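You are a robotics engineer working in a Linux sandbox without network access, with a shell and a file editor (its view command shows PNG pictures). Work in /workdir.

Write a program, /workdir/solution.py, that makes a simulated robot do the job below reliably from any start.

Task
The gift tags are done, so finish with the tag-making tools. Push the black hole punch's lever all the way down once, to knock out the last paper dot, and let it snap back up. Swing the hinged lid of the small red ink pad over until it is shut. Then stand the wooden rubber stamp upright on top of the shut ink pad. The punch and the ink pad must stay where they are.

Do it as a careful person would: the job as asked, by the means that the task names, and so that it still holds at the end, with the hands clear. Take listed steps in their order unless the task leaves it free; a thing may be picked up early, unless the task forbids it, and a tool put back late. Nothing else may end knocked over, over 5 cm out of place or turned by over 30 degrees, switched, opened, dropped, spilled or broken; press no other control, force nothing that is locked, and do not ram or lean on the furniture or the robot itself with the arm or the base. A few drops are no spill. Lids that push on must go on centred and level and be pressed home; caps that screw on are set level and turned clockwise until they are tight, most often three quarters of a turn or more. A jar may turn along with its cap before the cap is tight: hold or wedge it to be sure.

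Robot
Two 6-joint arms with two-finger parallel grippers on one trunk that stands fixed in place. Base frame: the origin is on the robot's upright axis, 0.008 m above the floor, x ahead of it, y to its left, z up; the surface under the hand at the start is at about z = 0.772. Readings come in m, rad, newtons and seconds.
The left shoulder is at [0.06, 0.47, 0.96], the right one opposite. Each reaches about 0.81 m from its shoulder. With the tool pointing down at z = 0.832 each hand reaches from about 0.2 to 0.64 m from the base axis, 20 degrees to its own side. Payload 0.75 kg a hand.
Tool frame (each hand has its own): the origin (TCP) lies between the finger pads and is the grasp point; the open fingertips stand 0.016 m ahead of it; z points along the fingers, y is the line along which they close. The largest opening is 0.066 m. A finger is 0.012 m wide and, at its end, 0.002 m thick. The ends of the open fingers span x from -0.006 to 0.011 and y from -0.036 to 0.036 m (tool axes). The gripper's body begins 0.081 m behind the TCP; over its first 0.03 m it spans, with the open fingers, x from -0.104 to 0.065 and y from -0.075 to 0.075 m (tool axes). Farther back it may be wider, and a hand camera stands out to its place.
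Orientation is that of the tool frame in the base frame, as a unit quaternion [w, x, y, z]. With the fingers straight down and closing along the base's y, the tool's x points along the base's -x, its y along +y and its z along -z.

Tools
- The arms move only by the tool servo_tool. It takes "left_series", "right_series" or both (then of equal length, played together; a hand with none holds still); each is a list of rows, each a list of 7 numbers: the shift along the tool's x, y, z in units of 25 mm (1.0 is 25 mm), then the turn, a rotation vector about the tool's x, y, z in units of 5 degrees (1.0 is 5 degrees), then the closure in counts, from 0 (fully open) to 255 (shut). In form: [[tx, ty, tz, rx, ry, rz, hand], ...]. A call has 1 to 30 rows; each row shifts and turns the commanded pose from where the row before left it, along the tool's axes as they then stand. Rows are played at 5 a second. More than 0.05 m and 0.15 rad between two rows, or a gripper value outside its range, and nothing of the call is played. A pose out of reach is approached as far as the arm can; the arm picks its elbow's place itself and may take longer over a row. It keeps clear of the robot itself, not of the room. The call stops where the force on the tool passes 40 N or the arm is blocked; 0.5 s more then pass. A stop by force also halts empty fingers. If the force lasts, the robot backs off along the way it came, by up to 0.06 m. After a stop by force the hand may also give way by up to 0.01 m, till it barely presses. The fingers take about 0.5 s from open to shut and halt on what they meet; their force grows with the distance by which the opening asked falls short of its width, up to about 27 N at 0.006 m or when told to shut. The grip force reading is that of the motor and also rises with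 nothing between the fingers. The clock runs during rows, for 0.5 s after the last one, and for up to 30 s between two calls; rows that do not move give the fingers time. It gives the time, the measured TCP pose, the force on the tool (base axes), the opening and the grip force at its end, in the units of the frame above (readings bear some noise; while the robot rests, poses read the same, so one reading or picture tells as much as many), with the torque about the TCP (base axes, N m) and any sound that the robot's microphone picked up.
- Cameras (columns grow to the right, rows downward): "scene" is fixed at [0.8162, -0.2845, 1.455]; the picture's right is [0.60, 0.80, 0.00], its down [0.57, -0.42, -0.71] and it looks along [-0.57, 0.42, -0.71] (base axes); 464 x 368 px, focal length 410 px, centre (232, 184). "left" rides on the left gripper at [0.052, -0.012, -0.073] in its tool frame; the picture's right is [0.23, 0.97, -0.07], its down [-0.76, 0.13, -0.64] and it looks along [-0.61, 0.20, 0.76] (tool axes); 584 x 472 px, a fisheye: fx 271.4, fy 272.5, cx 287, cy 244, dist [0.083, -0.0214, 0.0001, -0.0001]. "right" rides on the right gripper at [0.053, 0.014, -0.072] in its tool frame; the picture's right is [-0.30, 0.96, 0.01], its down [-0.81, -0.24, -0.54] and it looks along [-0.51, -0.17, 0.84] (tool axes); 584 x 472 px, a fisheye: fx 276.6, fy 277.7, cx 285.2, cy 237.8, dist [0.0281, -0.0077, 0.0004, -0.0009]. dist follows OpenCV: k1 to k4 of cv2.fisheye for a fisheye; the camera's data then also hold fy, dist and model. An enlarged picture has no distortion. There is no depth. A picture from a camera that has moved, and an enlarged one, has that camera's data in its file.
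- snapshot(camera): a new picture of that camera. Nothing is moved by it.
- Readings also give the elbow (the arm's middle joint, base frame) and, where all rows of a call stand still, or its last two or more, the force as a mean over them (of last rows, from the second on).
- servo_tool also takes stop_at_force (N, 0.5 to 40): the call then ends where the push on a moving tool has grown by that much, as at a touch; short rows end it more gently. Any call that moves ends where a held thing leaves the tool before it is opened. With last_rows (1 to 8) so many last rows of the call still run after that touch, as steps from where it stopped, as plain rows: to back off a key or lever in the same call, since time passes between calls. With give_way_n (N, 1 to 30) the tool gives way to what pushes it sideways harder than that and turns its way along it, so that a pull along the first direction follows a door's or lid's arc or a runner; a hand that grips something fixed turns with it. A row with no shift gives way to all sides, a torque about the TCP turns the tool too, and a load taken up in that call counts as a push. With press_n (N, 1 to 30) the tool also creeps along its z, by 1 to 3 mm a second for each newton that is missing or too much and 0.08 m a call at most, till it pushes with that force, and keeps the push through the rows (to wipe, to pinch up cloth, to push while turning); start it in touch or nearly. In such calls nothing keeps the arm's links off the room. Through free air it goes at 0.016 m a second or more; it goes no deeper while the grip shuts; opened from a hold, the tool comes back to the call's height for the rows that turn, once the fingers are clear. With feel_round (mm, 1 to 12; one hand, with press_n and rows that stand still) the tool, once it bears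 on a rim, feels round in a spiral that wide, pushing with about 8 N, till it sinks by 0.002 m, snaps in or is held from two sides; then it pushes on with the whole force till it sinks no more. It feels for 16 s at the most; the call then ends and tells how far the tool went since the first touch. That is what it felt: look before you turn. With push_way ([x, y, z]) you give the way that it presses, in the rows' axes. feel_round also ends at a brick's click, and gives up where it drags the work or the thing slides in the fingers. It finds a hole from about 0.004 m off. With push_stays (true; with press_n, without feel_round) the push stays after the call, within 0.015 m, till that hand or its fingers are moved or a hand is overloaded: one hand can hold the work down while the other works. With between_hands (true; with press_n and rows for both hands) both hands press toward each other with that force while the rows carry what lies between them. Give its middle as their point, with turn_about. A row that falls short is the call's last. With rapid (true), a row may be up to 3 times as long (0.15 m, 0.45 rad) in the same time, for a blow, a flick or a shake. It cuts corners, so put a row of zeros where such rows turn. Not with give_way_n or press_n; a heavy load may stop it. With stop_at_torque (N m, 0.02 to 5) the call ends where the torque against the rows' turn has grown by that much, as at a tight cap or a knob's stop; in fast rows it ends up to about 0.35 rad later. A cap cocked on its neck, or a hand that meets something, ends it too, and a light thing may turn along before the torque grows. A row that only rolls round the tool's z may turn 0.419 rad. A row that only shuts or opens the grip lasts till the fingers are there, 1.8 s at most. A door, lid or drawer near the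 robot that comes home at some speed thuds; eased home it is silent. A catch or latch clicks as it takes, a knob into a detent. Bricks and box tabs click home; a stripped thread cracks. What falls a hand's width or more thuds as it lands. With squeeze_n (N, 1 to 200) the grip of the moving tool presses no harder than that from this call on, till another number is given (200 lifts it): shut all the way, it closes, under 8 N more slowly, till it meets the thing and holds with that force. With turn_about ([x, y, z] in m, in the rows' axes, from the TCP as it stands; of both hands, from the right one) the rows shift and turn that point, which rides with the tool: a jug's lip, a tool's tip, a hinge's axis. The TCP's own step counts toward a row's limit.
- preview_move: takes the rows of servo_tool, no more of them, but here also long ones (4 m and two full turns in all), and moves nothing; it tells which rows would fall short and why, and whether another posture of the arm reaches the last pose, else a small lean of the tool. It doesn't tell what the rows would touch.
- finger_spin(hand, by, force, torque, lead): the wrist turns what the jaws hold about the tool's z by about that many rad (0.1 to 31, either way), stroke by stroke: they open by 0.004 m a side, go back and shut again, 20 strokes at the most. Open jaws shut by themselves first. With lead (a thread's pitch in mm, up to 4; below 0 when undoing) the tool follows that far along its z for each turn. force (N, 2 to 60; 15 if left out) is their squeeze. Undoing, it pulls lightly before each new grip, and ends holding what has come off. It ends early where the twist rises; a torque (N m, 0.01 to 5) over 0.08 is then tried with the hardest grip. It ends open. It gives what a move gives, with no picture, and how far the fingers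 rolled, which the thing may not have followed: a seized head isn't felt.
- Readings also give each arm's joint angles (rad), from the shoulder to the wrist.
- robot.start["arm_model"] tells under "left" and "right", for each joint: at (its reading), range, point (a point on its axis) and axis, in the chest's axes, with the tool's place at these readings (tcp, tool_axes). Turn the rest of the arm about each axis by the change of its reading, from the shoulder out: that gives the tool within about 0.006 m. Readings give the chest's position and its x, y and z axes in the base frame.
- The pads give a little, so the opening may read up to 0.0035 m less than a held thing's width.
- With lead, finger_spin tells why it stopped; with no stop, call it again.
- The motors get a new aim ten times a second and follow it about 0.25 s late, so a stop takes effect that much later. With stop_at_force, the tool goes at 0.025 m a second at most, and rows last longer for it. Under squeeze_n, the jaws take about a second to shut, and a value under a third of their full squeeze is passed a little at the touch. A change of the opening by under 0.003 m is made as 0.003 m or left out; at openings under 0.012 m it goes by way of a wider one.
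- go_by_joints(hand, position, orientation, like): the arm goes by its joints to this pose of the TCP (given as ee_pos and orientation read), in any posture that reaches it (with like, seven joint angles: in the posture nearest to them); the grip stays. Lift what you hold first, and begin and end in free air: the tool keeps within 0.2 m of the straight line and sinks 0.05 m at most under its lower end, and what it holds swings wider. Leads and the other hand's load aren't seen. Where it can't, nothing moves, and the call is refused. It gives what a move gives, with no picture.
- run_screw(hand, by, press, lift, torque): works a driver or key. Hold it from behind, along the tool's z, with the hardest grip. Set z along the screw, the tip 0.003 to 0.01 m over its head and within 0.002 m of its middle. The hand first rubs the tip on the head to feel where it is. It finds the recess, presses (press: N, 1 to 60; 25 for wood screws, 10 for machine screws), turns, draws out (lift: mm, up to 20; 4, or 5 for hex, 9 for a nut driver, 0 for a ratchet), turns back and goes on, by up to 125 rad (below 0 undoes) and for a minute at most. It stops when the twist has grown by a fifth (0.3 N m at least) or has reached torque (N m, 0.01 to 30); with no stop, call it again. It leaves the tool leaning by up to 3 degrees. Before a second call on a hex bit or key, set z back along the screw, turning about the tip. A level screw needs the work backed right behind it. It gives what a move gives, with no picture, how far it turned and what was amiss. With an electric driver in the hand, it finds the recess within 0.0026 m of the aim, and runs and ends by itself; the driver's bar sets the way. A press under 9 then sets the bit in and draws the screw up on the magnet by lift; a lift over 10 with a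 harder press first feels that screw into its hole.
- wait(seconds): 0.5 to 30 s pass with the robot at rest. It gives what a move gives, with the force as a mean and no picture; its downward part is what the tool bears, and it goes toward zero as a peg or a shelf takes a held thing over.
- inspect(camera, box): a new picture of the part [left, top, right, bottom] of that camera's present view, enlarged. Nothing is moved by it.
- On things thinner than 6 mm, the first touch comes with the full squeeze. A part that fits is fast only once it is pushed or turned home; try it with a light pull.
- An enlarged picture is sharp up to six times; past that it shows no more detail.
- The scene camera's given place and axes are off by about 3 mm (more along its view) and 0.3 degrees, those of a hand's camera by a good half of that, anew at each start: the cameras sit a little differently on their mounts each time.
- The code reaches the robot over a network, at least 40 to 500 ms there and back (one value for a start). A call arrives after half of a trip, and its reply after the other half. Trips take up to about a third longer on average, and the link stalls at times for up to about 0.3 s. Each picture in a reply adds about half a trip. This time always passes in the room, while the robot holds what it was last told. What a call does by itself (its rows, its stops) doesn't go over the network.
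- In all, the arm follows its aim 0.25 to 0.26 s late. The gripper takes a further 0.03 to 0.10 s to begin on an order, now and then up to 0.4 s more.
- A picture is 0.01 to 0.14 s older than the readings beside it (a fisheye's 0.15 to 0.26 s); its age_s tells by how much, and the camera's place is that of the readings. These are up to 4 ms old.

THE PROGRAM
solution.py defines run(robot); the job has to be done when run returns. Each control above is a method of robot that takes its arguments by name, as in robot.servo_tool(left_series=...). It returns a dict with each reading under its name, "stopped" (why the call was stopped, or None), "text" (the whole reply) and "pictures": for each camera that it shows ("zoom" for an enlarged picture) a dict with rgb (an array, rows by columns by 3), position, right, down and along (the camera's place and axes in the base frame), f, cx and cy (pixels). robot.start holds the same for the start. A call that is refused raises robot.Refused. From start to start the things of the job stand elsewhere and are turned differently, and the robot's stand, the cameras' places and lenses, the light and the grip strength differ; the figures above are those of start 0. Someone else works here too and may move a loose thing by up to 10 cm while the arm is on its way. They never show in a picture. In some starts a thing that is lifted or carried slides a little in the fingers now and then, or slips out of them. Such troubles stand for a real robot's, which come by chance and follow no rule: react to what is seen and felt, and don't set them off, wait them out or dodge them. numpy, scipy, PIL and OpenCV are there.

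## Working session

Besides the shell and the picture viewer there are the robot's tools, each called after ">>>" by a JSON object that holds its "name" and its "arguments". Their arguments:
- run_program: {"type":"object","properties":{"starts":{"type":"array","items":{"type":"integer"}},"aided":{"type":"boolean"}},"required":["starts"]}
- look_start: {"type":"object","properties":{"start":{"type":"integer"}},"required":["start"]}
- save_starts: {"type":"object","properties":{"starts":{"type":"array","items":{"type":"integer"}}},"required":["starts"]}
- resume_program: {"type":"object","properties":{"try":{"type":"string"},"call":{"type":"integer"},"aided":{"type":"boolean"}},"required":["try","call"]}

Start 0 reads:
t: 0.0
left_ee_pos: [0.2979, 0.1932, 1.0879]
left_orientation: [-0.003, 0.0, 1.0, 0.004]
left_force: [-0.3, -0.4, 0.4]
left_torque: [0.02, 0.01, -0.03]
left_grip_width: 0.0659
left_finger_force: 0.1
left_joint angles: [0.862, 0.03, 0.0, 1.442, -0.002, 1.681, 0.86]
left_elbow: [0.105, 0.4179, 1.258]
right_ee_pos: [0.3272, -0.1351, 0.9948]
right_orientation: [-0.003, -0.001, 1.0, -0.005]
right_force: [-0.3, 0.4, -0.2]
right_torque: [-0.02, -0.01, 0.05]
right_grip_width: 0.0659
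right_finger_force: 0.1
right_joint angles: [0.897, 0.257, 0.0, 1.449, 0.0, 1.449, 0.895]
right_elbow: [0.144, -0.365, 1.235]
chest position: [-0.0, 0.0001, 0.96]
chest axes: [[1.0, 0.0003, 0.0], [-0.0003, 1.0, 0.0], [0.0, 0.0, 1.0]]
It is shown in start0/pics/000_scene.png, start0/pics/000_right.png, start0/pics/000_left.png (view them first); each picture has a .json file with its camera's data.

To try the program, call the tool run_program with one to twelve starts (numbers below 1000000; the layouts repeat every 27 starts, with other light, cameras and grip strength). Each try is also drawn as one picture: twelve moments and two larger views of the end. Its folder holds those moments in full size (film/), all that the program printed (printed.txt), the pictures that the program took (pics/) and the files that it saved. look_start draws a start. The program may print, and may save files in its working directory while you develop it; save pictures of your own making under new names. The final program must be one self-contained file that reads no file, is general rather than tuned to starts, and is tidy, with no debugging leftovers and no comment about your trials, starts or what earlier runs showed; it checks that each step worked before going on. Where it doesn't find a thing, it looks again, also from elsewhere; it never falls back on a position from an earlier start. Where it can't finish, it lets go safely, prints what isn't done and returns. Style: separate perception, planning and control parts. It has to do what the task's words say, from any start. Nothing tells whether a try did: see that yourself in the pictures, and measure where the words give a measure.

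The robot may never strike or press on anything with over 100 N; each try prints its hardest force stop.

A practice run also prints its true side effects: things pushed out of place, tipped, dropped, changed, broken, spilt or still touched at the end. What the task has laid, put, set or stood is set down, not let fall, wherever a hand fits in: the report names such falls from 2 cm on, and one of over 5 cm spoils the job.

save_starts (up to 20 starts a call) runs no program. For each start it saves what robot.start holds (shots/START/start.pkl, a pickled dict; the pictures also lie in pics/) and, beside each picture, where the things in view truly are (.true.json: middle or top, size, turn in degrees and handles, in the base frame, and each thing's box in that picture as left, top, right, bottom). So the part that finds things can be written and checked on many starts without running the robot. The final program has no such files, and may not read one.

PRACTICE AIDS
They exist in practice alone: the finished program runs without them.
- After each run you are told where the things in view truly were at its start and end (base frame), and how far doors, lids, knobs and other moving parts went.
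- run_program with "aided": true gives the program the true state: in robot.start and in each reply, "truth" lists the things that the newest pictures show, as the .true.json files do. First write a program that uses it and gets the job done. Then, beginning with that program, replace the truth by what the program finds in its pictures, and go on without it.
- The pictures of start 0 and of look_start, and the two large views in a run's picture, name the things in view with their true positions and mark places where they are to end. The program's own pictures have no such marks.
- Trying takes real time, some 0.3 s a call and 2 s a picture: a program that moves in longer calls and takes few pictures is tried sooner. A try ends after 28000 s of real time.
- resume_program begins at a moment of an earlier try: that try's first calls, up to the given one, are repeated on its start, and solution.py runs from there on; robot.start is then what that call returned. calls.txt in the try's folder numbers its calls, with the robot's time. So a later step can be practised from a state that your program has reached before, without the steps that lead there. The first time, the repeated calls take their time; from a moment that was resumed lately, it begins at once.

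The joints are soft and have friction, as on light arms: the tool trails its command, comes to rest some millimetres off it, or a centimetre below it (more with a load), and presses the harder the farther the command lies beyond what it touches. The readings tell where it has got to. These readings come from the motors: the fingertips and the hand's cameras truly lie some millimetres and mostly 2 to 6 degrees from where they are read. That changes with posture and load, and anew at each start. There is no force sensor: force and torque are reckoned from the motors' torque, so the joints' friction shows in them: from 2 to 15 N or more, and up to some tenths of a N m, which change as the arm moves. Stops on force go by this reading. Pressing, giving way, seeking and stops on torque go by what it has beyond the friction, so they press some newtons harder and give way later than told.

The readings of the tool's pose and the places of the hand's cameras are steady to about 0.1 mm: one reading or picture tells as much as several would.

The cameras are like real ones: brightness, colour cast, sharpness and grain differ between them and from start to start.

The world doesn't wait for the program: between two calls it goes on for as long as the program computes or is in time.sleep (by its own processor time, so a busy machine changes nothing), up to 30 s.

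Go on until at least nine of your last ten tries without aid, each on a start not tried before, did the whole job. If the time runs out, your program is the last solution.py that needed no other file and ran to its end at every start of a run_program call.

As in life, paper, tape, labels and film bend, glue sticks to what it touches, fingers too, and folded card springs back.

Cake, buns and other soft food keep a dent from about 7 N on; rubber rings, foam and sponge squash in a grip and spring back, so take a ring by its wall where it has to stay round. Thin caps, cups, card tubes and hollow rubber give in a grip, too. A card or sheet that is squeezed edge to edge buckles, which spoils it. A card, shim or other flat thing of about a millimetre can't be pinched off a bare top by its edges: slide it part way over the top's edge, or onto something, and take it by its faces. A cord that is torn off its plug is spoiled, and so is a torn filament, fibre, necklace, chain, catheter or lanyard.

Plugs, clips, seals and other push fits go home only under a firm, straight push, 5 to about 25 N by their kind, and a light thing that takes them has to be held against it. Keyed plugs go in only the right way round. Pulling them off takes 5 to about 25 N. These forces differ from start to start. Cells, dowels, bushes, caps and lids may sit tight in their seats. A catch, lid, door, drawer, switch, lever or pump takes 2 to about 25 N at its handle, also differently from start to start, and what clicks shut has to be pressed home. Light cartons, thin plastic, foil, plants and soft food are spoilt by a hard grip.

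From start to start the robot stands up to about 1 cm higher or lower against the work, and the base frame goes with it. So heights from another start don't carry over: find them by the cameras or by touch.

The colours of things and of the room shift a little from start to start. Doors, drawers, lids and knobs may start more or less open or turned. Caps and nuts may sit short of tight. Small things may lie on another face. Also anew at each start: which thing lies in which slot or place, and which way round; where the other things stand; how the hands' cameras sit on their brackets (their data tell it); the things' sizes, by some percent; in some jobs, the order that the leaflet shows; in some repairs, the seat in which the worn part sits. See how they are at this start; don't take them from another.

```bash
cd /workdir; ls -laR . | head -50; cat start0/pics/*.json; nproc; free -g; python3 -c "import cv2, scipy, numpy; print(cv2.__version__, scipy.__version__, numpy.__version__)"; pip list 2>/dev/null
```

```text
.:
total 16
drwxr-xr-x  4 agent agent 4096 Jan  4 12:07 .
drwxr-xr-x 22 root  root  4096 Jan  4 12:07 ..
drwxr-xr-x  2 agent agent 4096 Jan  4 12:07 pics
drwxr-xr-x  3 agent agent 4096 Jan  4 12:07 start0

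./pics:
total 8
drwxr-xr-x 2 agent agent 4096 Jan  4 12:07 .
drwxr-xr-x 4 agent agent 4096 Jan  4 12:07 ..

./start0:
total 12
drwxr-xr-x 3 agent agent 4096 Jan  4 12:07 .
drwxr-xr-x 4 agent agent 4096 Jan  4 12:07 ..
drwxr-xr-x 2 agent agent 4096 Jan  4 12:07 pics

./start0/pics:
total 1276
drwxr-xr-x 2 agent agent   4096 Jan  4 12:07 .
drwxr-xr-x 3 agent agent   4096 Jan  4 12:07 ..
-rw-r--r-- 1 agent agent    271 Jan  1  1970 000_left.json
-rw-r--r-- 1 agent agent 453168 Jan  1  1970 000_left.png
-rw-r--r-- 1 agent agent    276 Jan  1  1970 000_right.json
-rw-r--r-- 1 agent agent 511912 Jan  1  1970 000_right.png
-rw-r--r-- 1 agent agent    197 Jan  1  1970 000_scene.json
-rw-r--r-- 1 agent agent 316915 Jan  1  1970 000_scene.png
{"position": [0.2464, 0.1803, 1.1606], "right": [-0.228, 0.97, 0.0843], "down": [0.7607, 0.1234, 0.6372], "along": [0.6076, 0.2094, -0.7661], "f": 271.4, "cx": 287.0, "cy": 244.0, "fy": 272.5, "dist": [0.083, -0.0214, 0.0001, -0.0001], "model": "fisheye", "age_s": 0.209}{"position": [0.2747, -0.1209, 1.0674], "right": [0.2933, 0.9557, -0.0246], "down": [0.8132, -0.2358, 0.532], "along": [0.5026, -0.176, -0.8463], "f": 276.6, "cx": 285.2, "cy": 237.8, "fy": 277.7, "dist": [0.0281, -0.0077, 0.0004, -0.0009], "model": "fisheye", "age_s": 0.218}{"position": [0.8162, -0.2845, 1.455], "right": [0.5995, 0.8004, 0.0], "down": [0.5663, -0.4242, -0.7067], "along": [-0.5656, 0.4236, -0.7076], "f": 410.0, "cx": 232.0, "cy": 184.0, "age_s": 0.026}2
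               total        used        free      shared  buff/cache   available
Mem:               3           0           3           0           0           3
Swap:              0           0           0
4.12.0 1.16.1 2.3.5
```

View /workdir/start0/pics/000_scene.png

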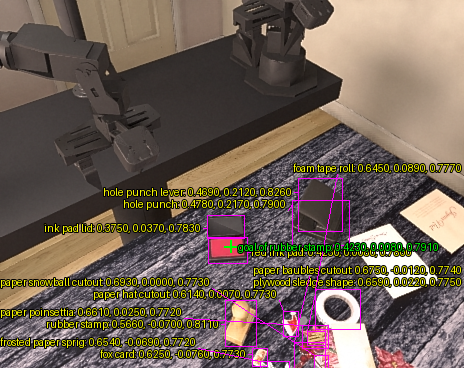

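View /workdir/start0/pics/000_right.png

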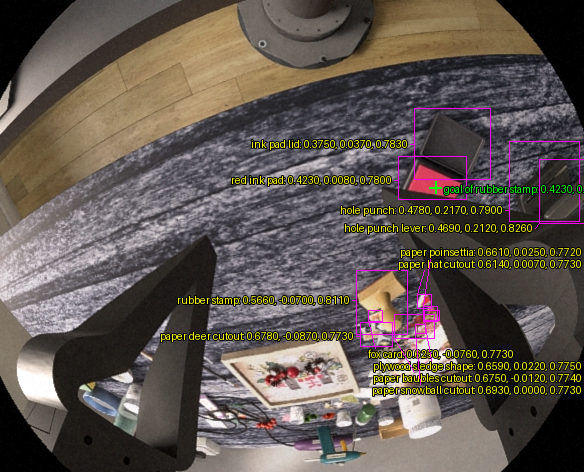

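View /workdir/start0/pics/000_left.png

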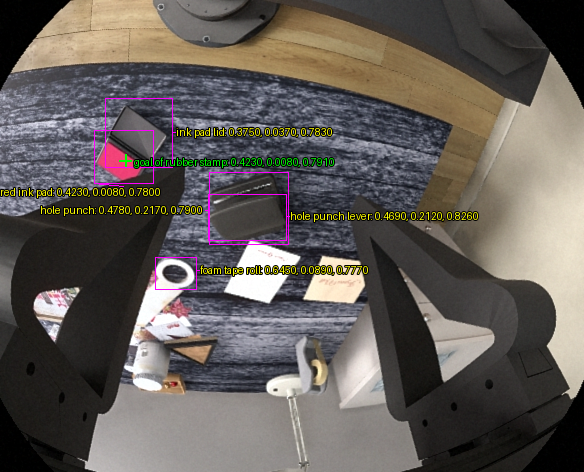

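>>> {"name": "save_starts", "arguments": {"starts": [0,1,2,3,4,5,6,7,8,9,10,11,12,13,14,15,16,17,18,19]}}

```text
shots/0: start.pkl, pics/000_scene.true.json, pics/000_right.true.json, pics/000_left.true.json
shots/1: start.pkl, pics/000_scene.true.json, pics/000_right.true.json, pics/000_left.true.json
shots/2: start.pkl, pics/000_scene.true.json, pics/000_right.true.json, pics/000_left.true.json
shots/3: start.pkl, pics/000_scene.true.json, pics/000_right.true.json, pics/000_left.true.json
shots/4: start.pkl, pics/000_scene.true.json, pics/000_right.true.json, pics/000_left.true.json
shots/5: start.pkl, pics/000_scene.true.json, pics/000_right.true.json, pics/000_left.true.json
shots/6: start.pkl, pics/000_scene.true.json, pics/000_right.true.json, pics/000_left.true.json
shots/7: start.pkl, pics/000_scene.true.json, pics/000_right.true.json, pics/000_left.true.json
shots/8: start.pkl, pics/000_scene.true.json, pics/000_right.true.json, pics/000_left.true.json
shots/9: start.pkl, pics/000_scene.true.json, pics/000_right.true.json, pics/000_left.true.json
shots/10: start.pkl, pics/000_scene.true.json, pics/000_right.true.json, pics/000_left.true.json
shots/11: start.pkl, pics/000_scene.true.json, pics/000_right.true.json, pics/000_left.true.json
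shots/12: start.pkl, pics/000_scene.true.json, pics/000_right.true.json, pics/000_left.true.json
shots/13: start.pkl, pics/000_scene.true.json, pics/000_right.true.json, pics/000_left.true.json
shots/14: start.pkl, pics/000_scene.true.json, pics/000_right.true.json, pics/000_left.true.json
shots/15: start.pkl, pics/000_scene.true.json, pics/000_right.true.json, pics/000_left.true.json
shots/16: start.pkl, pics/000_scene.true.json, pics/000_right.true.json, pics/000_left.true.json
shots/17: start.pkl, pics/000_scene.true.json, pics/000_right.true.json, pics/000_left.true.json
shots/18: start.pkl, pics/000_scene.true.json, pics/000_right.true.json, pics/000_left.true.json
shots/19: start.pkl, pics/000_scene.true.json, pics/000_right.true.json, pics/000_left.true.json
```

```bash
cd /workdir; ls -R shots | head -40; cat shots/0/pics/*scene.true.json
```

```text
shots:
0
1
10
11
12
13
14
15
16
17
18
19
2
3
4
5
6
7
8
9

shots/0:
pics
start.pkl

shots/0/pics:
000_left.json
000_left.png
000_left.true.json
000_right.json
000_right.png
000_right.true.json
000_scene.json
000_scene.png
000_scene.true.json

shots/1:
pics
start.pkl
{"time_s": 0.0, "things": [{"name": "hole punch lever", "centre": [0.469, 0.212, 0.826], "handles": [[0.447, 0.201, 0.839]], "moves": "turns", "axis": [0.46, -0.89, 0.0], "pivot": [0.502, 0.229, 0.804], "now": -0.0, "shut_open": [0.0, 16.0], "box": [298, 178, 342, 231]}, {"name": "ink pad lid", "centre": [0.375, 0.037, 0.783], "moves": "turns", "axis": [0.53, 0.85, 0.0], "pivot": [0.398, 0.023, 0.785], "now": -0.0, "shut_open": [0.0, 180.0], "box": [207, 215, 244, 238]}, {"name": "rubber stamp", "centre": [0.566, -0.07, 0.811], "size": [0.062, 0.032, 0.078], "yaw": 119.0, "tilt": 0, "foot_top_z": [0.772, 0.85], "box": [225, 300, 256, 346]}, {"name": "red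 ink pad", "centre": [0.423, 0.008, 0.78], "size": [0.075, 0.052, 0.016], "yaw": 58.0, "tilt": 0, "foot_top_z": [0.772, 0.788], "box": [208, 237, 247, 263]}, {"name": "hole punch", "centre": [0.478, 0.217, 0.79], "size": [0.107, 0.098, 0.035], "yaw": -63.0, "tilt": 0, "foot_top_z": [0.772, 0.808], "box": [292, 200, 349, 245]}, {"name": "fox card", "centre": [0.625, -0.076, 0.773], "size": [0.03, 0.014, 0.001], "yaw": -68.0, "tilt": 1, "foot_top_z": [0.772, 0.774], "box": [252, 348, 267, 366]}, {"name": "paper hat cutout", "centre": [0.614, 0.007, 0.773], "size": [0.041, 0.028, 0.002], "yaw": 100.0, "tilt": 0, "foot_top_z": [0.772, 0.774], "box": [283, 311, 298, 336]}, {"name": "frosted paper sprig", "centre": [0.654, -0.069, 0.772], "size": [0.05, 0.024, 0.0], "yaw": 47.0, "tilt": 0, "foot_top_z": [0.772, 0.772], "box": [260, 361, 289, 368]}, {"name": "paper deer cutout", "centre": [0.678, -0.087, 0.773], "size": [0.066, 0.036, 0.0], "yaw": 25.0, "tilt": 1, "foot_top_z": [0.772, 0.774]}, {"name": "plywood sledge shape", "centre": [0.659, 0.022, 0.775], "size": [0.035, 0.016, 0.003], "yaw": 71.0, "tilt": 6, "foot_top_z": [0.772, 0.777], "box": [307, 331, 325, 345]}, {"name": "paper baubles cutout", "centre": [0.675, -0.012, 0.774], "size": [0.057, 0.051, 0.002], "yaw": -129.0, "tilt": 2, "foot_top_z": [0.772, 0.776], "box": [294, 342, 325, 368]}, {"name": "paper poinsettia", "centre": [0.661, 0.025, 0.772], "size": [0.05, 0.049, 0.0], "yaw": 64.0, "tilt": 0, "foot_top_z": [0.772, 0.772], "box": [302, 325, 328, 348]}, {"name": "foam tape roll", "centre": [0.645, 0.089, 0.777], "size": [0.078, 0.078, 0.009], "yaw": -88.0, "tilt": 0, "foot_top_z": [0.772, 0.781], "box": [315, 289, 360, 329]}, {"name": "paper snowball cutout", "centre": [0.693, 0.0, 0.773], "size": [0.027, 0.021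, 0.0], "yaw": 13.0, "tilt": 1, "foot_top_z": [0.772, 0.773], "box": [314, 355, 328, 368]}]}
```

>>> {"name": "save_starts", "arguments": {"starts": [20,21,22,23,24,25,26,27,28,29,30,31,32,33,34,35,36,37,38,39]}}

```text
shots/20: start.pkl, pics/000_scene.true.json, pics/000_right.true.json, pics/000_left.true.json
shots/21: start.pkl, pics/000_scene.true.json, pics/000_right.true.json, pics/000_left.true.json
shots/22: start.pkl, pics/000_scene.true.json, pics/000_right.true.json, pics/000_left.true.json
shots/23: start.pkl, pics/000_scene.true.json, pics/000_right.true.json, pics/000_left.true.json
shots/24: start.pkl, pics/000_scene.true.json, pics/000_right.true.json, pics/000_left.true.json
shots/25: start.pkl, pics/000_scene.true.json, pics/000_right.true.json, pics/000_left.true.json
shots/26: start.pkl, pics/000_scene.true.json, pics/000_right.true.json, pics/000_left.true.json
shots/27: start.pkl, pics/000_scene.true.json, pics/000_right.true.json, pics/000_left.true.json
shots/28: start.pkl, pics/000_scene.true.json, pics/000_right.true.json, pics/000_left.true.json
shots/29: start.pkl, pics/000_scene.true.json, pics/000_right.true.json, pics/000_left.true.json
shots/30: start.pkl, pics/000_scene.true.json, pics/000_right.true.json, pics/000_left.true.json
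shots/31: start.pkl, pics/000_scene.true.json, pics/000_right.true.json, pics/000_left.true.json
shots/32: start.pkl, pics/000_scene.true.json, pics/000_right.true.json, pics/000_left.true.json
shots/33: start.pkl, pics/000_scene.true.json, pics/000_right.true.json, pics/000_left.true.json
shots/34: start.pkl, pics/000_scene.true.json, pics/000_right.true.json, pics/000_left.true.json
shots/35: start.pkl, pics/000_scene.true.json, pics/000_right.true.json, pics/000_left.true.json
shots/36: start.pkl, pics/000_scene.true.json, pics/000_right.true.json, pics/000_left.true.json
shots/37: start.pkl, pics/000_scene.true.json, pics/000_right.true.json, pics/000_left.true.json
shots/38: start.pkl, pics/000_scene.true.json, pics/000_right.true.json, pics/000_left.true.json
shots/39: start.pkl, pics/000_scene.true.json, pics/000_right.true.json, pics/000_left.true.json
```

```bash
cd /workdir; cat > lst.py <<'E'
import json,pickle,glob,sys
import numpy as np
for s in range(40):
    T={}
    seen={}
    for c in ['scene','left','right']:
        for t in json.load(open(f'shots/{s}/pics/000_{c}.true.json'))['things']:
            T[t['name']]=t
            if 'box' in t: seen.setdefault(t['name'],[]).append(c[0])
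    print('==',s)
    for n in ['hole punch','hole punch lever','red ink pad','ink pad lid','rubber stamp']:
        t=dict(T.get(n,{})); t.pop('box',0); t.pop('name',0); t.pop('moves',0)
        print('  ',n,' '.join(f'{k[:3]}={v}' for k,v in t.items()).replace(', ',','),''.join(seen.get(n,[])))
E
python3 lst.py | head -130
python3 -c "
import pickle
d=pickle.load(open('shots/0/start.pkl','rb'))
for k,v in d.items():
    if k!='pictures': print(k,v)
print({k:(v if k!='rgb' else v.shape) for k,v in d['pictures']['left'].items()})
"
```

```text
== 0
   hole punch cen=[0.478,0.217,0.79] siz=[0.107,0.098,0.035] yaw=-63.0 til=0 foo=[0.772,0.808] slr
   hole punch lever cen=[0.469,0.212,0.826] han=[[0.447,0.201,0.839]] axi=[0.46,-0.89,0.0] piv=[0.502,0.229,0.804] now=-0.0 shu=[0.0,16.0] slr
   red ink pad cen=[0.423,0.008,0.78] siz=[0.075,0.052,0.016] yaw=58.0 til=0 foo=[0.772,0.788] slr
   ink pad lid cen=[0.375,0.037,0.783] axi=[0.53,0.85,0.0] piv=[0.398,0.023,0.785] now=-0.0 shu=[0.0,180.0] slr
   rubber stamp cen=[0.566,-0.07,0.811] siz=[0.062,0.032,0.078] yaw=119.0 til=0 foo=[0.772,0.85] sr
== 1
   hole punch cen=[0.43,0.191,0.801] siz=[0.114,0.104,0.038] yaw=-32.0 til=0 foo=[0.782,0.821] slr
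   hole punch lever cen=[0.425,0.182,0.84] han=[[0.411,0.16,0.854]] axi=[0.85,-0.53,0.0] piv=[0.445,0.215,0.816] now=-0.0 shu=[0.0,16.0] slr
   red ink pad cen=[0.441,-0.116,0.79] siz=[0.075,0.052,0.016] yaw=26.0 til=0 foo=[0.782,0.798] slr
   ink pad lid cen=[0.417,-0.065,0.793] axi=[0.9,0.44,0.0] piv=[0.429,-0.09,0.795] now=-0.0 shu=[0.0,180.0] slr
   rubber stamp cen=[0.345,-0.027,0.821] siz=[0.062,0.032,0.078] yaw=75.0 til=0 foo=[0.782,0.86] slr
== 2
   hole punch cen=[0.512,0.189,0.792] siz=[0.109,0.1,0.036] yaw=-79.0 til=0 foo=[0.774,0.81] slr
   hole punch lever cen=[0.503,0.187,0.829] han=[[0.478,0.182,0.842]] axi=[0.19,-0.98,0.0] piv=[0.539,0.194,0.806] now=-0.0 shu=[0.0,16.0] slr
   red ink pad cen=[0.332,0.008,0.782] siz=[0.075,0.052,0.016] yaw=59.0 til=0 foo=[0.774,0.79] slr
   ink pad lid cen=[0.284,0.037,0.784] axi=[0.51,0.86,0.0] piv=[0.307,0.023,0.787] now=-0.0 shu=[0.0,180.0] slr
   rubber stamp cen=[0.57,-0.218,0.813] siz=[0.062,0.032,0.078] yaw=-174.0 til=0 foo=[0.774,0.852] sr
== 3
   hole punch cen=[0.517,0.18,0.807] siz=[0.114,0.104,0.038] yaw=-105.0 til=0 foo=[0.788,0.826] slr
   hole punch lever cen=[0.507,0.183,0.846] han=[[0.482,0.19,0.86]] axi=[-0.26,-0.97,0.0] piv=[0.545,0.173,0.822] now=-0.0 shu=[0.0,16.0] sl
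   red ink pad cen=[0.434,0.054,0.796] siz=[0.075,0.052,0.016] yaw=-25.0 til=0 foo=[0.788,0.804] slr
   ink pad lid cen=[0.458,0.105,0.799] axi=[0.91,-0.42,0.0] piv=[0.447,0.081,0.801] now=-0.0 shu=[0.0,180.0] slr
   rubber stamp cen=[0.458,-0.244,0.827] siz=[0.062,0.032,0.078] yaw=-143.0 til=0 foo=[0.788,0.866] slr
== 4
   hole punch cen=[0.444,0.167,0.806] siz=[0.109,0.099,0.036] yaw=-123.0 til=0 foo=[0.788,0.824] slr
   hole punch lever cen=[0.435,0.173,0.843] han=[[0.414,0.186,0.856]] axi=[-0.54,-0.84,0.0] piv=[0.466,0.153,0.82] now=-0.0 shu=[0.0,16.0] slr
   red ink pad cen=[0.386,0.009,0.796] siz=[0.075,0.052,0.016] yaw=-30.0 til=0 foo=[0.788,0.804] slr
   ink pad lid cen=[0.414,0.057,0.799] axi=[0.86,-0.51,0.0] piv=[0.4,0.034,0.801] now=-0.0 shu=[0.0,180.0] slr
   rubber stamp cen=[0.414,-0.281,0.827] siz=[0.062,0.032,0.078] yaw=-38.0 til=0 foo=[0.788,0.866] slr
== 5
   hole punch cen=[0.44,0.216,0.793] siz=[0.11,0.101,0.036] yaw=-70.0 til=0 foo=[0.775,0.812] slr
   hole punch lever cen=[0.43,0.212,0.831] han=[[0.406,0.204,0.844]] axi=[0.33,-0.94,0.0] piv=[0.466,0.225,0.808] now=-0.0 shu=[0.0,16.0] slr
   red ink pad cen=[0.35,0.083,0.783] siz=[0.075,0.052,0.016] yaw=-69.0 til=0 foo=[0.775,0.791] slr
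   ink pad lid cen=[0.402,0.104,0.786] axi=[0.36,-0.93,0.0] piv=[0.377,0.093,0.788] now=-0.0 shu=[0.0,180.0] slr
   rubber stamp cen=[0.456,-0.187,0.814] siz=[0.062,0.032,0.078] yaw=-178.0 til=0 foo=[0.775,0.853] slr
== 6
   hole punch cen=[0.439,0.236,0.807] siz=[0.11,0.1,0.036] yaw=-72.0 til=0 foo=[0.789,0.825] slr
   hole punch lever cen=[0.43,0.233,0.844] han=[[0.406,0.226,0.858]] axi=[0.31,-0.95,0.0] piv=[0.465,0.245,0.821] now=-0.0 shu=[0.0,16.0] slr
   red ink pad cen=[0.355,-0.094,0.797] siz=[0.075,0.052,0.016] yaw=44.0 til=0 foo=[0.789,0.805] slr
   ink pad lid cen=[0.316,-0.053,0.8] axi=[0.72,0.69,0.0] piv=[0.335,-0.073,0.802] now=-0.0 shu=[0.0,180.0] slr
   rubber stamp cen=[0.396,-0.231,0.828] siz=[0.062,0.032,0.078] yaw=47.0 til=0 foo=[0.789,0.867] slr
== 7
   hole punch cen=[0.536,0.152,0.789] siz=[0.109,0.1,0.036] yaw=-155.0 til=0 foo=[0.771,0.807] slr
   hole punch lever cen=[0.532,0.161,0.826] han=[[0.521,0.183,0.839]] axi=[-0.9,-0.43,0.0] piv=[0.548,0.127,0.803] now=-0.0 shu=[0.0,16.0] slr
   red ink pad cen=[0.407,-0.072,0.779] siz=[0.075,0.052,0.016] yaw=63.0 til=0 foo=[0.771,0.787] sr
   ink pad lid cen=[0.357,-0.046,0.781] axi=[0.45,0.89,0.0] piv=[0.381,-0.059,0.783] now=-0.0 shu=[0.0,180.0] sr
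   rubber stamp cen=[0.597,-0.197,0.81] siz=[0.062,0.032,0.078] yaw=-49.0 til=0 foo=[0.771,0.849] sr
== 8
   hole punch cen=[0.486,0.146,0.791] siz=[0.11,0.1,0.036] yaw=-108.0 til=0 foo=[0.773,0.809] slr
   hole punch lever cen=[0.477,0.149,0.828] han=[[0.453,0.157,0.841]] axi=[-0.32,-0.95,0.0] piv=[0.513,0.137,0.805] now=-0.0 shu=[0.0,16.0] slr
   red ink pad cen=[0.451,0.008,0.781] siz=[0.075,0.052,0.016] yaw=136.0 til=0 foo=[0.773,0.789] slr
   ink pad lid cen=[0.412,-0.032,0.783] axi=[-0.72,0.7,0.0] piv=[0.431,-0.013,0.785] now=-0.0 shu=[0.0,180.0] slr
   rubber stamp cen=[0.474,-0.156,0.812] siz=[0.062,0.032,0.078] yaw=-162.0 til=0 foo=[0.773,0.851] slr
== 9
   hole punch cen=[0.43,0.148,0.805] siz=[0.114,0.104,0.038] yaw=-145.0 til=0 foo=[0.786,0.823] slr
   hole punch lever cen=[0.424,0.156,0.843] han=[[0.409,0.178,0.857]] axi=[-0.82,-0.58,0.0] piv=[0.446,0.124,0.819] now=-0.0 shu=[0.0,16.0] slr
   red ink pad cen=[0.47,-0.035,0.794] siz=[0.075,0.052,0.016] yaw=10.0 til=0 foo=[0.786,0.802] slr
   ink pad lid cen=[0.46,0.021,0.796] axi=[0.98,0.18,0.0] piv=[0.465,-0.006,0.799] now=-0.0 shu=[0.0,180.0] slr
   rubber stamp cen=[0.344,-0.276,0.825] siz=[0.062,0.032,0.078] yaw=22.0 til=0 foo=[0.786,0.864] slr
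== 10
   hole punch cen=[0.41,0.253,0.799] siz=[0.108,0.099,0.036] yaw=-38.0 til=0 foo=[0.781,0.817] slr
   hole punch lever cen=[0.404,0.245,0.836] han=[[0.388,0.225,0.849]] axi=[0.79,-0.62,0.0] piv=[0.427,0.274,0.813] now=-0.0 shu=[0.0,16.0] slr
   red ink pad cen=[0.387,0.125,0.789] siz=[0.075,0.052,0.016] yaw=58.0 til=0 foo=[0.781,0.797] slr
   ink pad lid cen=[0.339,0.155,0.792] axi=[0.53,0.85,0.0] piv=[0.362,0.141,0.794] now=-0.0 shu=[0.0,180.0] slr
   rubber stamp cen=[0.315,-0.158,0.82] siz=[0.062,0.032,0.078] yaw=-63.0 til=0 foo=[0.781,0.859] sr
== 11
   hole punch cen=[0.416,0.26,0.801] siz=[0.111,0.101,0.037] yaw=-118.0 til=0 foo=[0.783,0.82] slr
   hole punch lever cen=[0.407,0.265,0.839] han=[[0.385,0.276,0.852]] axi=[-0.46,-0.89,0.0] piv=[0.441,0.247,0.816] now=-0.0 shu=[0.0,16.0] slr
   red ink pad cen=[0.352,-0.021,0.791] siz=[0.075,0.052,0.016] yaw=15.0 til=0 foo=[0.783,0.799] slr
   ink pad lid cen=[0.338,0.033,0.794] axi=[0.97,0.26,0.0] piv=[0.345,0.007,0.796] now=-0.0 shu=[0.0,180.0] slr
   rubber stamp cen=[0.439,-0.043,0.822] siz=[0.062,0.032,0.078] yaw=-92.0 til=0 foo=[0.783,0.861] slr
== 12
   hole punch  
   hole punch lever cen=[0.476,0.222,0.839] han=[[0.459,0.202,0.853]] axi=[0.77,-0.64,0.0] piv=[0.5,0.251,0.816] now=-0.0 shu=[0.0,16.0] slr
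   red ink pad cen=[0.425,0.023,0.791] siz=[0.075,0.052,0.016] yaw=-160.0 til=0 foo=[0.783,0.799] slr
   ink pad lid cen=[0.444,-0.031,0.793] axi=[-0.94,-0.34,0.0] piv=[0.435,-0.005,0.796] now=-0.0 shu=[0.0,180.0] slr
   rubber stamp cen=[0.378,-0.135,0.822] siz=[0.062,0.032,0.078] yaw=76.0 til=0 foo=[0.783,0.861] sr
== 13
   hole punch cen=[0.452,0.125,0.802] siz=[0.109,0.1,0.036] yaw=-108.0 til=0 foo=[0.784,0.821] slr
   hole punch lever cen=[0.442,0.128,0.839] han=[[0.418,0.136,0.853]] axi=[-0.32,-0.95,0.0] piv=[0.478,0.116,0.817] now=-0.0 shu=[0.0,16.0] slr
   red ink pad cen=[0.444,-0.032,0.792] siz=[0.075,0.052,0.016] yaw=-17.0 til=0 foo=[0.784,0.8] slr
   ink pad lid cen=[0.461,0.022,0.795] axi=[0.95,-0.3,0.0] piv=[0.453,-0.005,0.797] now=-0.0 shu=[0.0,180.0] slr
   rubber stamp cen=[0.398,-0.274,0.823] siz=[0.062,0.032,0.078] yaw=19.0 til=0 foo=[0.784,0.862] slr
== 14
   hole punch cen=[0.447,0.19,0.802] siz=[0.108,0.098,0.036] yaw=-97.0 til=0 foo=[0.784,0.82] slr
   hole punch lever cen=[0.437,0.191,0.839] han=[[0.412,0.194,0.852]] axi=[-0.12,-0.99,0.0] piv=[0.473,0.187,0.816] now=-0.0 shu=[0.0,16.0] slr
   red ink pad cen=[0.519,0.018,0.792] siz=[0.075,0.052,0.016] yaw=-141.0 til=0 foo=[0.784,0.8] sl
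   ink pad lid cen=[0.555,-0.026,0.795] axi=[-0.78,-0.63,0.0] piv=[0.537,-0.004,0.797] now=-0.0 shu=[0.0,180.0] s
   rubber stamp cen=[0.466,-0.1,0.823] siz=[0.062,0.032,0.078] yaw=38.0 til=0 foo=[0.784,0.862] slr
== 15
   hole punch cen=[0.459,0.197,0.805] siz=[0.107,0.098,0.035] yaw=-84.0 til=0 foo=[0.788,0.823] slr
   hole punch lever cen=[0.449,0.196,0.842] han=[[0.425,0.194,0.855]] axi=[0.1,-0.99,0.0] piv=[0.486,0.2,0.819] now=-0.0 shu=[0.0,16.0] slr
   red ink pad cen=[0.473,0.052,0.796] siz=[0.075,0.052,0.016] yaw=-35.0 til=0 foo=[0.788,0.804] slr
   ink pad lid cen=[0.505,0.099,0.798] axi=[0.82,-0.57,0.0] piv=[0.489,0.076,0.8] now=-0.0 shu=[0.0,180.0] slr
   rubber stamp cen=[0.574,-0.225,0.827] siz=[0.062,0.032,0.078] yaw=-103.0 til=0 foo=[0.788,0.866] slr
== 16
   hole punch cen=[0.548,0.229,0.802] siz=[0.114,0.104,0.038] yaw=-47.0 til=0 foo=[0.783,0.821] slr
   hole punch lever cen=[0.54,0.222,0.841] han=[[0.521,0.204,0.855]] axi=[0.69,-0.73,0.0] piv=[0.569,0.249,0.817] now=-0.0 shu=[0.0,16.0] slr
   red ink pad cen=[0.462,0.101,0.791] siz=[0.075,0.052,0.016] yaw=93.0 til=0 foo=[0.783,0.799] slr
   ink pad lid cen=[0.406,0.098,0.794] axi=[-0.06,1.0,0.0] piv=[0.433,0.1,0.796] now=-0.0 shu=[0.0,180.0] slr
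   rubber stamp cen=[0.474,-0.2,0.822] siz=[0.062,0.032,0.078] yaw=167.0 til=0 foo=[0.783,0.861] slr
== 17
   hole punch cen=[0.464,0.21,0.803] siz=[0.115,0.105,0.038] yaw=-82.0 til=0 foo=[0.784,0.822] slr
   hole punch lever cen=[0.453,0.209,0.842] han=[[0.427,0.205,0.856]] axi=[0.13,-0.99,0.0] piv=[0.492,0.214,0.818] now=-0.0 shu=[0.0,16.0] slr
   red ink pad cen=[0.502,-0.074,0.792] siz=[0.075,0.052,0.016] yaw=-6.0 til=0 foo=[0.784,0.8] sr
   ink pad lid cen=[0.507,-0.018,0.795] axi=[1.0,-0.1,0.0] piv=[0.504,-0.045,0.797] now=-0.0 shu=[0.0,180.0] slr
   rubber stamp cen=[0.414,-0.074,0.823] siz=[0.062,0.032,0.078] yaw=177.0 til=0 foo=[0.784,0.862] slr
== 18
   hole punch cen=[0.448,0.161,0.795] siz=[0.109,0.1,0.036] yaw=-94.0 til=0 foo=[0.777,0.813] slr
   hole punch lever cen=[0.439,0.162,0.832] han=[[0.414,0.164,0.845]] axi=[-0.07,-1.0,0.0] piv=[0.476,0.159,0.809] now=-0.0 shu=[0.0,16.0] slr
   red ink pad cen=[0.432,0.009,0.785] siz=[0.075,0.052,0.016] yaw=-173.0 til=0 foo=[0.777,0.793] slr
   ink pad lid cen=[0.439,-0.047,0.788] axi=[-0.99,-0.12,0.0] piv=[0.435,-0.02,0.79] now=-0.0 shu=[0.0,180.0] slr
   rubber stamp cen=[0.467,-0.163,0.816] siz=[0.062,0.032,0.078] yaw=173.0 til=0 foo=[0.777,0.855] sr
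== 19
   hole punch cen=[0.475,0.163,0.791] siz=[0.113,0.103,0.037] yaw=-83.0 til=0 foo=[0.773,0.81] slr
   hole punch lever cen=[0.464,0.162,0.83] han=[[0.439,0.159,0.843]] axi=[0.13,-0.99,0.0] piv=[0.503,0.167,0.806] now=-0.0 shu=[0.0,16.0] slr
   red ink pad cen=[0.355,0.047,0.781] siz=[0.075,0.052,0.016] yaw=-107.0 til=0 foo=[0.773,0.789] slr
   ink pad lid cen=[0.409,0.031,0.783] axi=[-0.28,-0.96,0.0] piv=[0.382,0.039,0.786] now=-0.0 shu=[0.0,180.0] slr
   rubber stamp cen=[0.418,-0.072,0.812] siz=[0.062,0.032,0.078] yaw=121.0 til=0 foo=[0.773,0.851] slr
== 20
   hole punch cen=[0.493,0.189,0.805] siz=[0.108,0.099,0.036] yaw=-122.0 til=0 foo=[0.787,0.823] slr
   hole punch lever cen=[0.485,0.195,0.842] han=[[0.464,0.208,0.855]] axi=[-0.53,-0.85,0.0] piv=[0.516,0.175,0.819] now=-0.0 shu=[0.0,16.0] slr
   red ink pad cen=[0.457,0.026,0.795] siz=[0.075,0.052,0.016] yaw=118.0 til=0 foo=[0.787,0.803] slr
   ink pad lid cen=[0.408,0.0,0.798] axi=[-0.47,0.88,0.0] piv=[0.432,0.013,0.8] now=-0.0 shu=[0.0,180.0] slr
   rubber stamp cen=[0.449,-0.21,0.826] siz=[0.062,0.032,0.078] yaw=-36.0 til=0 foo=[0.787,0.865] slr
== 21
   hole punch cen=[0.468,0.165,0.799] siz=[0.108,0.099,0.036] yaw=-103.0 til=0 foo=[0.781,0.816] slr
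   hole punch lever cen=[0.459,0.167,0.835] han=[[0.435,0.173,0.848]] axi=[-0.23,-0.97,0.0] piv=[0.495,0.159,0.813] now=-0.0 shu=[0.0,16.0] slr
   red ink pad cen=[0.345,-0.064,0.789] siz=[0.075,0.052,0.016] yaw=99.0 til=0 foo=[0.781,0.797] slr
stopped None
text t: 0.0
left_ee_pos: [0.2979, 0.1932, 1.0879]
left_orientation: [-0.003, 0.0, 1.0, 0.004]
left_force: [-0.3, -0.4, 0.4]
left_torque: [0.02, 0.01, -0.03]
left_grip_width: 0.0659
left_finger_force: 0.1
left_joint angles: [0.862, 0.03, 0.0, 1.442, -0.002, 1.681, 0.86]
left_elbow: [0.105, 0.4179, 1.258]
right_ee_pos: [0.3272, -0.1351, 0.9948]
right_orientation: [-0.003, -0.001, 1.0, -0.005]
right_force: [-0.3, 0.4, -0.2]
right_torque: [-0.02, -0.01, 0.05]
right_grip_width: 0.0659
right_finger_force: 0.1
right_joint angles: [0.897, 0.257, 0.0, 1.449, 0.0, 1.449, 0.895]
right_elbow: [0.144, -0.365, 1.235]
chest position: [-0.0, 0.0001, 0.96]
chest axes: [[1.0, 0.0003, 0.0], [-0.0003, 1.0, 0.0], [0.0, 0.0, 1.0]]
t 0.0
left_ee_pos [0.2979, 0.1932, 1.0879]
left_orientation [-0.003, 0.0, 1.0, 0.004]
left_force [-0.3, -0.4, 0.4]
left_torque [0.02, 0.01, -0.03]
left_grip_width 0.0659
left_finger_force 0.1
left_joint angles [0.862, 0.03, 0.0, 1.442, -0.002, 1.681, 0.86]
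left_elbow [0.105, 0.4179, 1.258]
right_ee_pos [0.3272, -0.1351, 0.9948]
right_orientation [-0.003, -0.001, 1.0, -0.005]
right_force [-0.3, 0.4, -0.2]
right_torque [-0.02, -0.01, 0.05]
right_grip_width 0.0659
right_finger_force 0.1
right_joint angles [0.897, 0.257, 0.0, 1.449, 0.0, 1.449, 0.895]
right_elbow [0.144, -0.365, 1.235]
chest position [-0.0, 0.0001, 0.96]
chest axes [[1.0, 0.0003, 0.0], [-0.0003, 1.0, 0.0], [0.0, 0.0, 1.0]]
arm_model {'left': {'at': [0.86219, 0.03037, 0.0, 1.44129, -0.00122, 1.6804, 0.86045], 'range': [[-3.05433, 3.05433], [-1.81514, 1.22173], [0.0, 0.0], [0.03491, 3.10669], [-3.05433, 3.05433], [-1.8326, 2.19911], [-3.05433, 3.05433]], 'point': [[0.06, 0.47, -0.0481], [0.06, 0.47, 0.0], [0.06, 0.47, 0.0], [0.1047, 0.4179, 0.2981], [0.2342, 0.2668, 0.3178], [0.2989, 0.1913, 0.3277], [0.2983, 0.1922, 0.223]], 'axis': [[0.0, 0.0, -1.0], [0.7592, 0.6508, 0.0], [0.0, 0.0, 0.0], [0.7592, 0.6508, 0.0], [-0.6476, 0.7555, -0.099], [0.7592, 0.6509, 0.0012], [0.006, -0.0088, 0.9999]], 'slides': [False, False, False, False, False, False, False], 'tcp': [0.2978, 0.193, 0.128], 'tool_axes': [[-1.0, 0.0007, 0.0052], [0.0008, 1.0, 0.0088], [-0.0052, 0.0088, -0.9999]]}, 'right': {'at': [0.89762, 0.25691, 0.0, 1.4495, 0.00017, 1.4488, 0.89518], 'range': [[-3.05433, 3.05433], [-1.81514, 1.22173], [0.0, 0.0], [0.03491, 3.10669], [-3.05433, 3.05433], [-1.8326, 2.19911], [-3.05433, 3.05433]], 'point': [[0.06, -0.47, -0.048], [0.06, -0.47, 0.0], [0.06, -0.47, 0.0], [0.1435, -0.3654, 0.275], [0.267, -0.2104, 0.248], [0.3288, -0.133, 0.2344], [0.3279, -0.1341, 0.1297]], 'axis': [[0.0, 0.0, 1.0], [-0.7818, 0.6235, 0.0], [0.0, 0.0, 0.0], [-0.7818, 0.6235, 0.0], [0.6178, 0.7746, -0.1352], [-0.7818, 0.6235, 0.0001], [-0.0086, -0.0107, -0.9999]], 'slides': [False, False, False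, False, False, False, False], 'tcp': [0.3271, -0.1351, 0.0347], 'tool_axes': [[-1.0, -0.0015, 0.0078], [-0.0016, 0.9999, -0.0106], [-0.0078, -0.0107, -0.9999]]}}
{'position': array([0.2464, 0.1803, 1.1606]), 'right': array([-0.228 ,  0.97  ,  0.0843]), 'down': array([0.7607, 0.1234, 0.6372]), 'along': array([ 0.6076,  0.2094, -0.7661]), 'f': 271.4, 'cx': 287.0, 'cy': 244.0, 'fy': 272.5, 'dist': array([ 0.083 , -0.0214,  0.0001, -0.0001]), 'model': 'fisheye', 'age_s': 0.209, 'rgb': (472, 584, 3)}
```

```bash
cd /workdir; mkdir -p v; cat > mont.py <<'E'
import pickle,cv2,numpy as np,sys
def mont(cam,starts,out,cols=3,sc=1):
    ims=[]
    for s in starts:
        d=pickle.load(open(f'shots/{s}/start.pkl','rb'))
        im=d['pictures'][cam]['rgb'][:,:,::-1].copy()
        im=cv2.resize(im,None,fx=sc,fy=sc)
        cv2.putText(im,str(s),(5,20),0,0.7,(0,255,255),2)
        ims.append(im)
    while len(ims)%cols: ims.append(ims[0]*0)
    cv2.imwrite(out,np.vstack([np.hstack(ims[i:i+cols]) for i in range(0,len(ims),cols)]))
if __name__=='__main__':
    mont('scene',range(0,12),'v/m0.png',4)
    mont('scene',range(12,28),'v/m1.png',4)
E
python3 mont.py
python3 - <<'E'
import json,pickle
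import numpy as np
for s in range(40):
    T={}
    for c in ['scene','left','right']:
        for t in json.load(open(f'/workdir/shots/{s}/pics/000_{c}.true.json'))['things']:
            T[t['name']]=t
    d=pickle.load(open(f'/workdir/shots/{s}/start.pkl','rb'))
    p=d['pictures']['scene']
    if s>=21 or s<3: print(s,*[(T[n]['centre'][:2],T[n]['yaw'],T[n]['tilt'],T[n]['size'][0]) for n in ['hole punch','red ink pad','rubber stamp'] if n in T],T['ink pad lid']['now'],p['position'],p['f'],np.round(d['left_ee_pos'],2),np.round(d['right_ee_pos'],2))
E
```

```text
0 ([0.478, 0.217], -63.0, 0, 0.107) ([0.423, 0.008], 58.0, 0, 0.075) ([0.566, -0.07], 119.0, 0, 0.062) -0.0 [ 0.8162 -0.2845  1.455 ] 410.0 [0.3  0.19 1.09] [ 0.33 -0.14  0.99]
1 ([0.43, 0.191], -32.0, 0, 0.114) ([0.441, -0.116], 26.0, 0, 0.075) ([0.345, -0.027], 75.0, 0, 0.062) -0.0 [ 0.7835 -0.6343  1.7222] 505.5 [0.34 0.1  1.05] [ 0.32 -0.14  1.06]
2 ([0.512, 0.189], -79.0, 0, 0.109) ([0.332, 0.008], 59.0, 0, 0.075) ([0.57, -0.218], -174.0, 0, 0.062) -0.0 [1.1945 0.4578 1.485 ] 340.6 [0.32 0.72 1.06] [ 0.33 -0.14  1.  ]
21 ([0.468, 0.165], -103.0, 0, 0.108) ([0.345, -0.064], 99.0, 0, 0.075) ([0.333, -0.186], 153.0, 0, 0.062) -0.0 [ 0.3293 -0.5925  1.4504] 452.7 [0.34 0.11 1.  ] [ 0.26 -0.13  1.07]
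22 ([0.446, 0.122], -115.0, 0, 0.114) ([0.449, -0.064], 165.0, 0, 0.075) ([0.446, -0.221], -129.0, 0, 0.062) -0.0 [ 0.9367 -0.0579  1.4052] 503.2 [0.34 0.1  1.01] [ 0.37 -0.19  1.01]
23 ([0.497, 0.219], -59.0, 0, 0.111) ([0.45, 0.042], 124.0, 0, 0.075) ([0.576, -0.151], 165.0, 0, 0.062) -0.0 [0.9673 0.222  1.4481] 505.5 [0.31 0.18 1.13] [ 0.27 -0.11  1.07]
24 ([0.465, 0.145], -133.0, 0, 0.108) ([0.396, 0.045], -97.0, 0, 0.075) ([0.406, -0.189], 105.0, 0, 0.062) -0.0 [0.7666 0.0404 1.5405] 505.5 [0.31 0.16 1.08] [ 0.33 -0.12  1.04]
25 ([0.464, 0.08], -89.0, 0, 0.112) ([0.444, -0.04], -151.0, 0, 0.075) ([0.436, -0.237], 136.0, 0, 0.062) -0.0 [ 0.8728 -0.0588  1.4557] 505.5 [0.34 0.09 1.03] [ 0.31 -0.17  1.06]
26 ([0.494, 0.132], -102.0, 0, 0.111) ([0.532, -0.03], -1.0, 0, 0.075) ([0.469, -0.225], 145.0, 0, 0.062) -0.0 [0.7893 0.121  1.5702] 505.5 [0.26 0.12 1.1 ] [ 0.32 -0.16  1.1 ]
27 ([0.478, 0.216], -63.0, 0, 0.107) ([0.423, 0.008], 58.0, 0, 0.075) ([0.566, -0.07], 119.0, 0, 0.062) -0.0 [0.7959 0.2824 1.5267] 505.5 [0.33 0.14 1.  ] [ 0.34 -0.08  0.99]
28 ([0.43, 0.191], -32.0, 0, 0.114) ([0.441, -0.116], 26.0, 0, 0.075) ([0.345, -0.027], 75.0, 0, 0.062) -0.0 [ 0.3928 -0.6392  1.3307] 452.2 [0.28 0.09 1.05] [ 0.3  -0.19  1.1 ]
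29 ([0.512, 0.189], -79.0, 0, 0.109) ([0.332, 0.008], 59.0, 0, 0.075) ([0.57, -0.218], -174.0, 0, 0.062) -0.0 [0.9044 0.1759 1.5248] 505.5 [0.31 0.17 1.09] [ 0.34 -0.1   1.  ]
30 ([0.517, 0.18], -105.0, 0, 0.114) ([0.434, 0.054], -25.0, 0, 0.075) ([0.458, -0.244], -143.0, 0, 0.062) -0.0 [ 0.2999 -0.6674  1.4034] 430.3 [0.3  0.18 1.1 ] [ 0.28 -0.06  1.08]
31 ([0.444, 0.167], -123.0, 0, 0.109) ([0.386, 0.009], -30.0, 0, 0.075) ([0.414, -0.282], -38.0, 0, 0.062) -0.0 [ 0.7536 -0.2708  1.564 ] 402.7 [0.33 0.13 1.01] [ 0.27 -0.1   1.06]
32 ([0.44, 0.216], -70.0, 0, 0.11) ([0.35, 0.083], -69.0, 0, 0.075) ([0.456, -0.187], -178.0, 0, 0.062) -0.0 [0.8824 0.1926 1.4354] 505.5 [0.37 0.27 1.03] [ 0.29 -0.05  1.05]
33 ([0.439, 0.237], -72.0, 0, 0.11) ([0.355, -0.094], 44.0, 0, 0.075) ([0.396, -0.231], 47.0, 0, 0.062) -0.0 [0.7314 0.4719 1.3778] 463.0 [0.34 0.08 1.01] [ 0.29 -0.2   1.11]
34 ([0.536, 0.152], -155.0, 0, 0.109) ([0.407, -0.072], 63.0, 0, 0.075) ([0.597, -0.197], -49.0, 0, 0.062) -0.0 [0.9496 0.0782 1.519 ] 505.5 [0.34 0.1  0.99] [ 0.38 -0.18  0.99]
35 ([0.486, 0.146], -108.0, 0, 0.11) ([0.451, 0.008], 136.0, 0, 0.075) ([0.474, -0.156], -162.0, 0, 0.062) -0.0 [0.8506 0.0582 1.4631] 505.5 [0.34 0.1  1.02] [ 0.33 -0.13  1.04]
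36 ([0.43, 0.148], -145.0, 0, 0.114) ([0.47, -0.035], 10.0, 0, 0.075) ([0.343, -0.276], 22.0, 0, 0.062) -0.0 [ 0.8402 -0.3917  1.4673] 486.0 [0.34 0.11 1.01] [ 0.37 -0.19  1.01]
37 ([0.41, 0.253], -38.0, 0, 0.108) ([0.387, 0.125], 58.0, 0, 0.075) ([0.315, -0.158], -63.0, 0, 0.062) -0.0 [0.8095 0.3145 1.3848] 505.5 [0.31 0.28 1.12] [ 0.35 -0.08  1.04]
38 ([0.416, 0.26], -118.0, 0, 0.111) ([0.352, -0.021], 15.0, 0, 0.075) ([0.439, -0.043], -92.0, 0, 0.062) -0.0 [0.7234 0.2108 1.5413] 505.5 [0.35 0.23 1.08] [ 0.34 -0.1   1.01]
39 ([0.482, 0.23], -39.0, 0, 0.112) ([0.425, 0.023], -160.0, 0, 0.075) ([0.378, -0.135], 76.0, 0, 0.062) -0.0 [ 0.673  -0.4233  1.4265] 474.3 [0.33 0.12 1.01] [ 0.28 -0.09  1.05]
```

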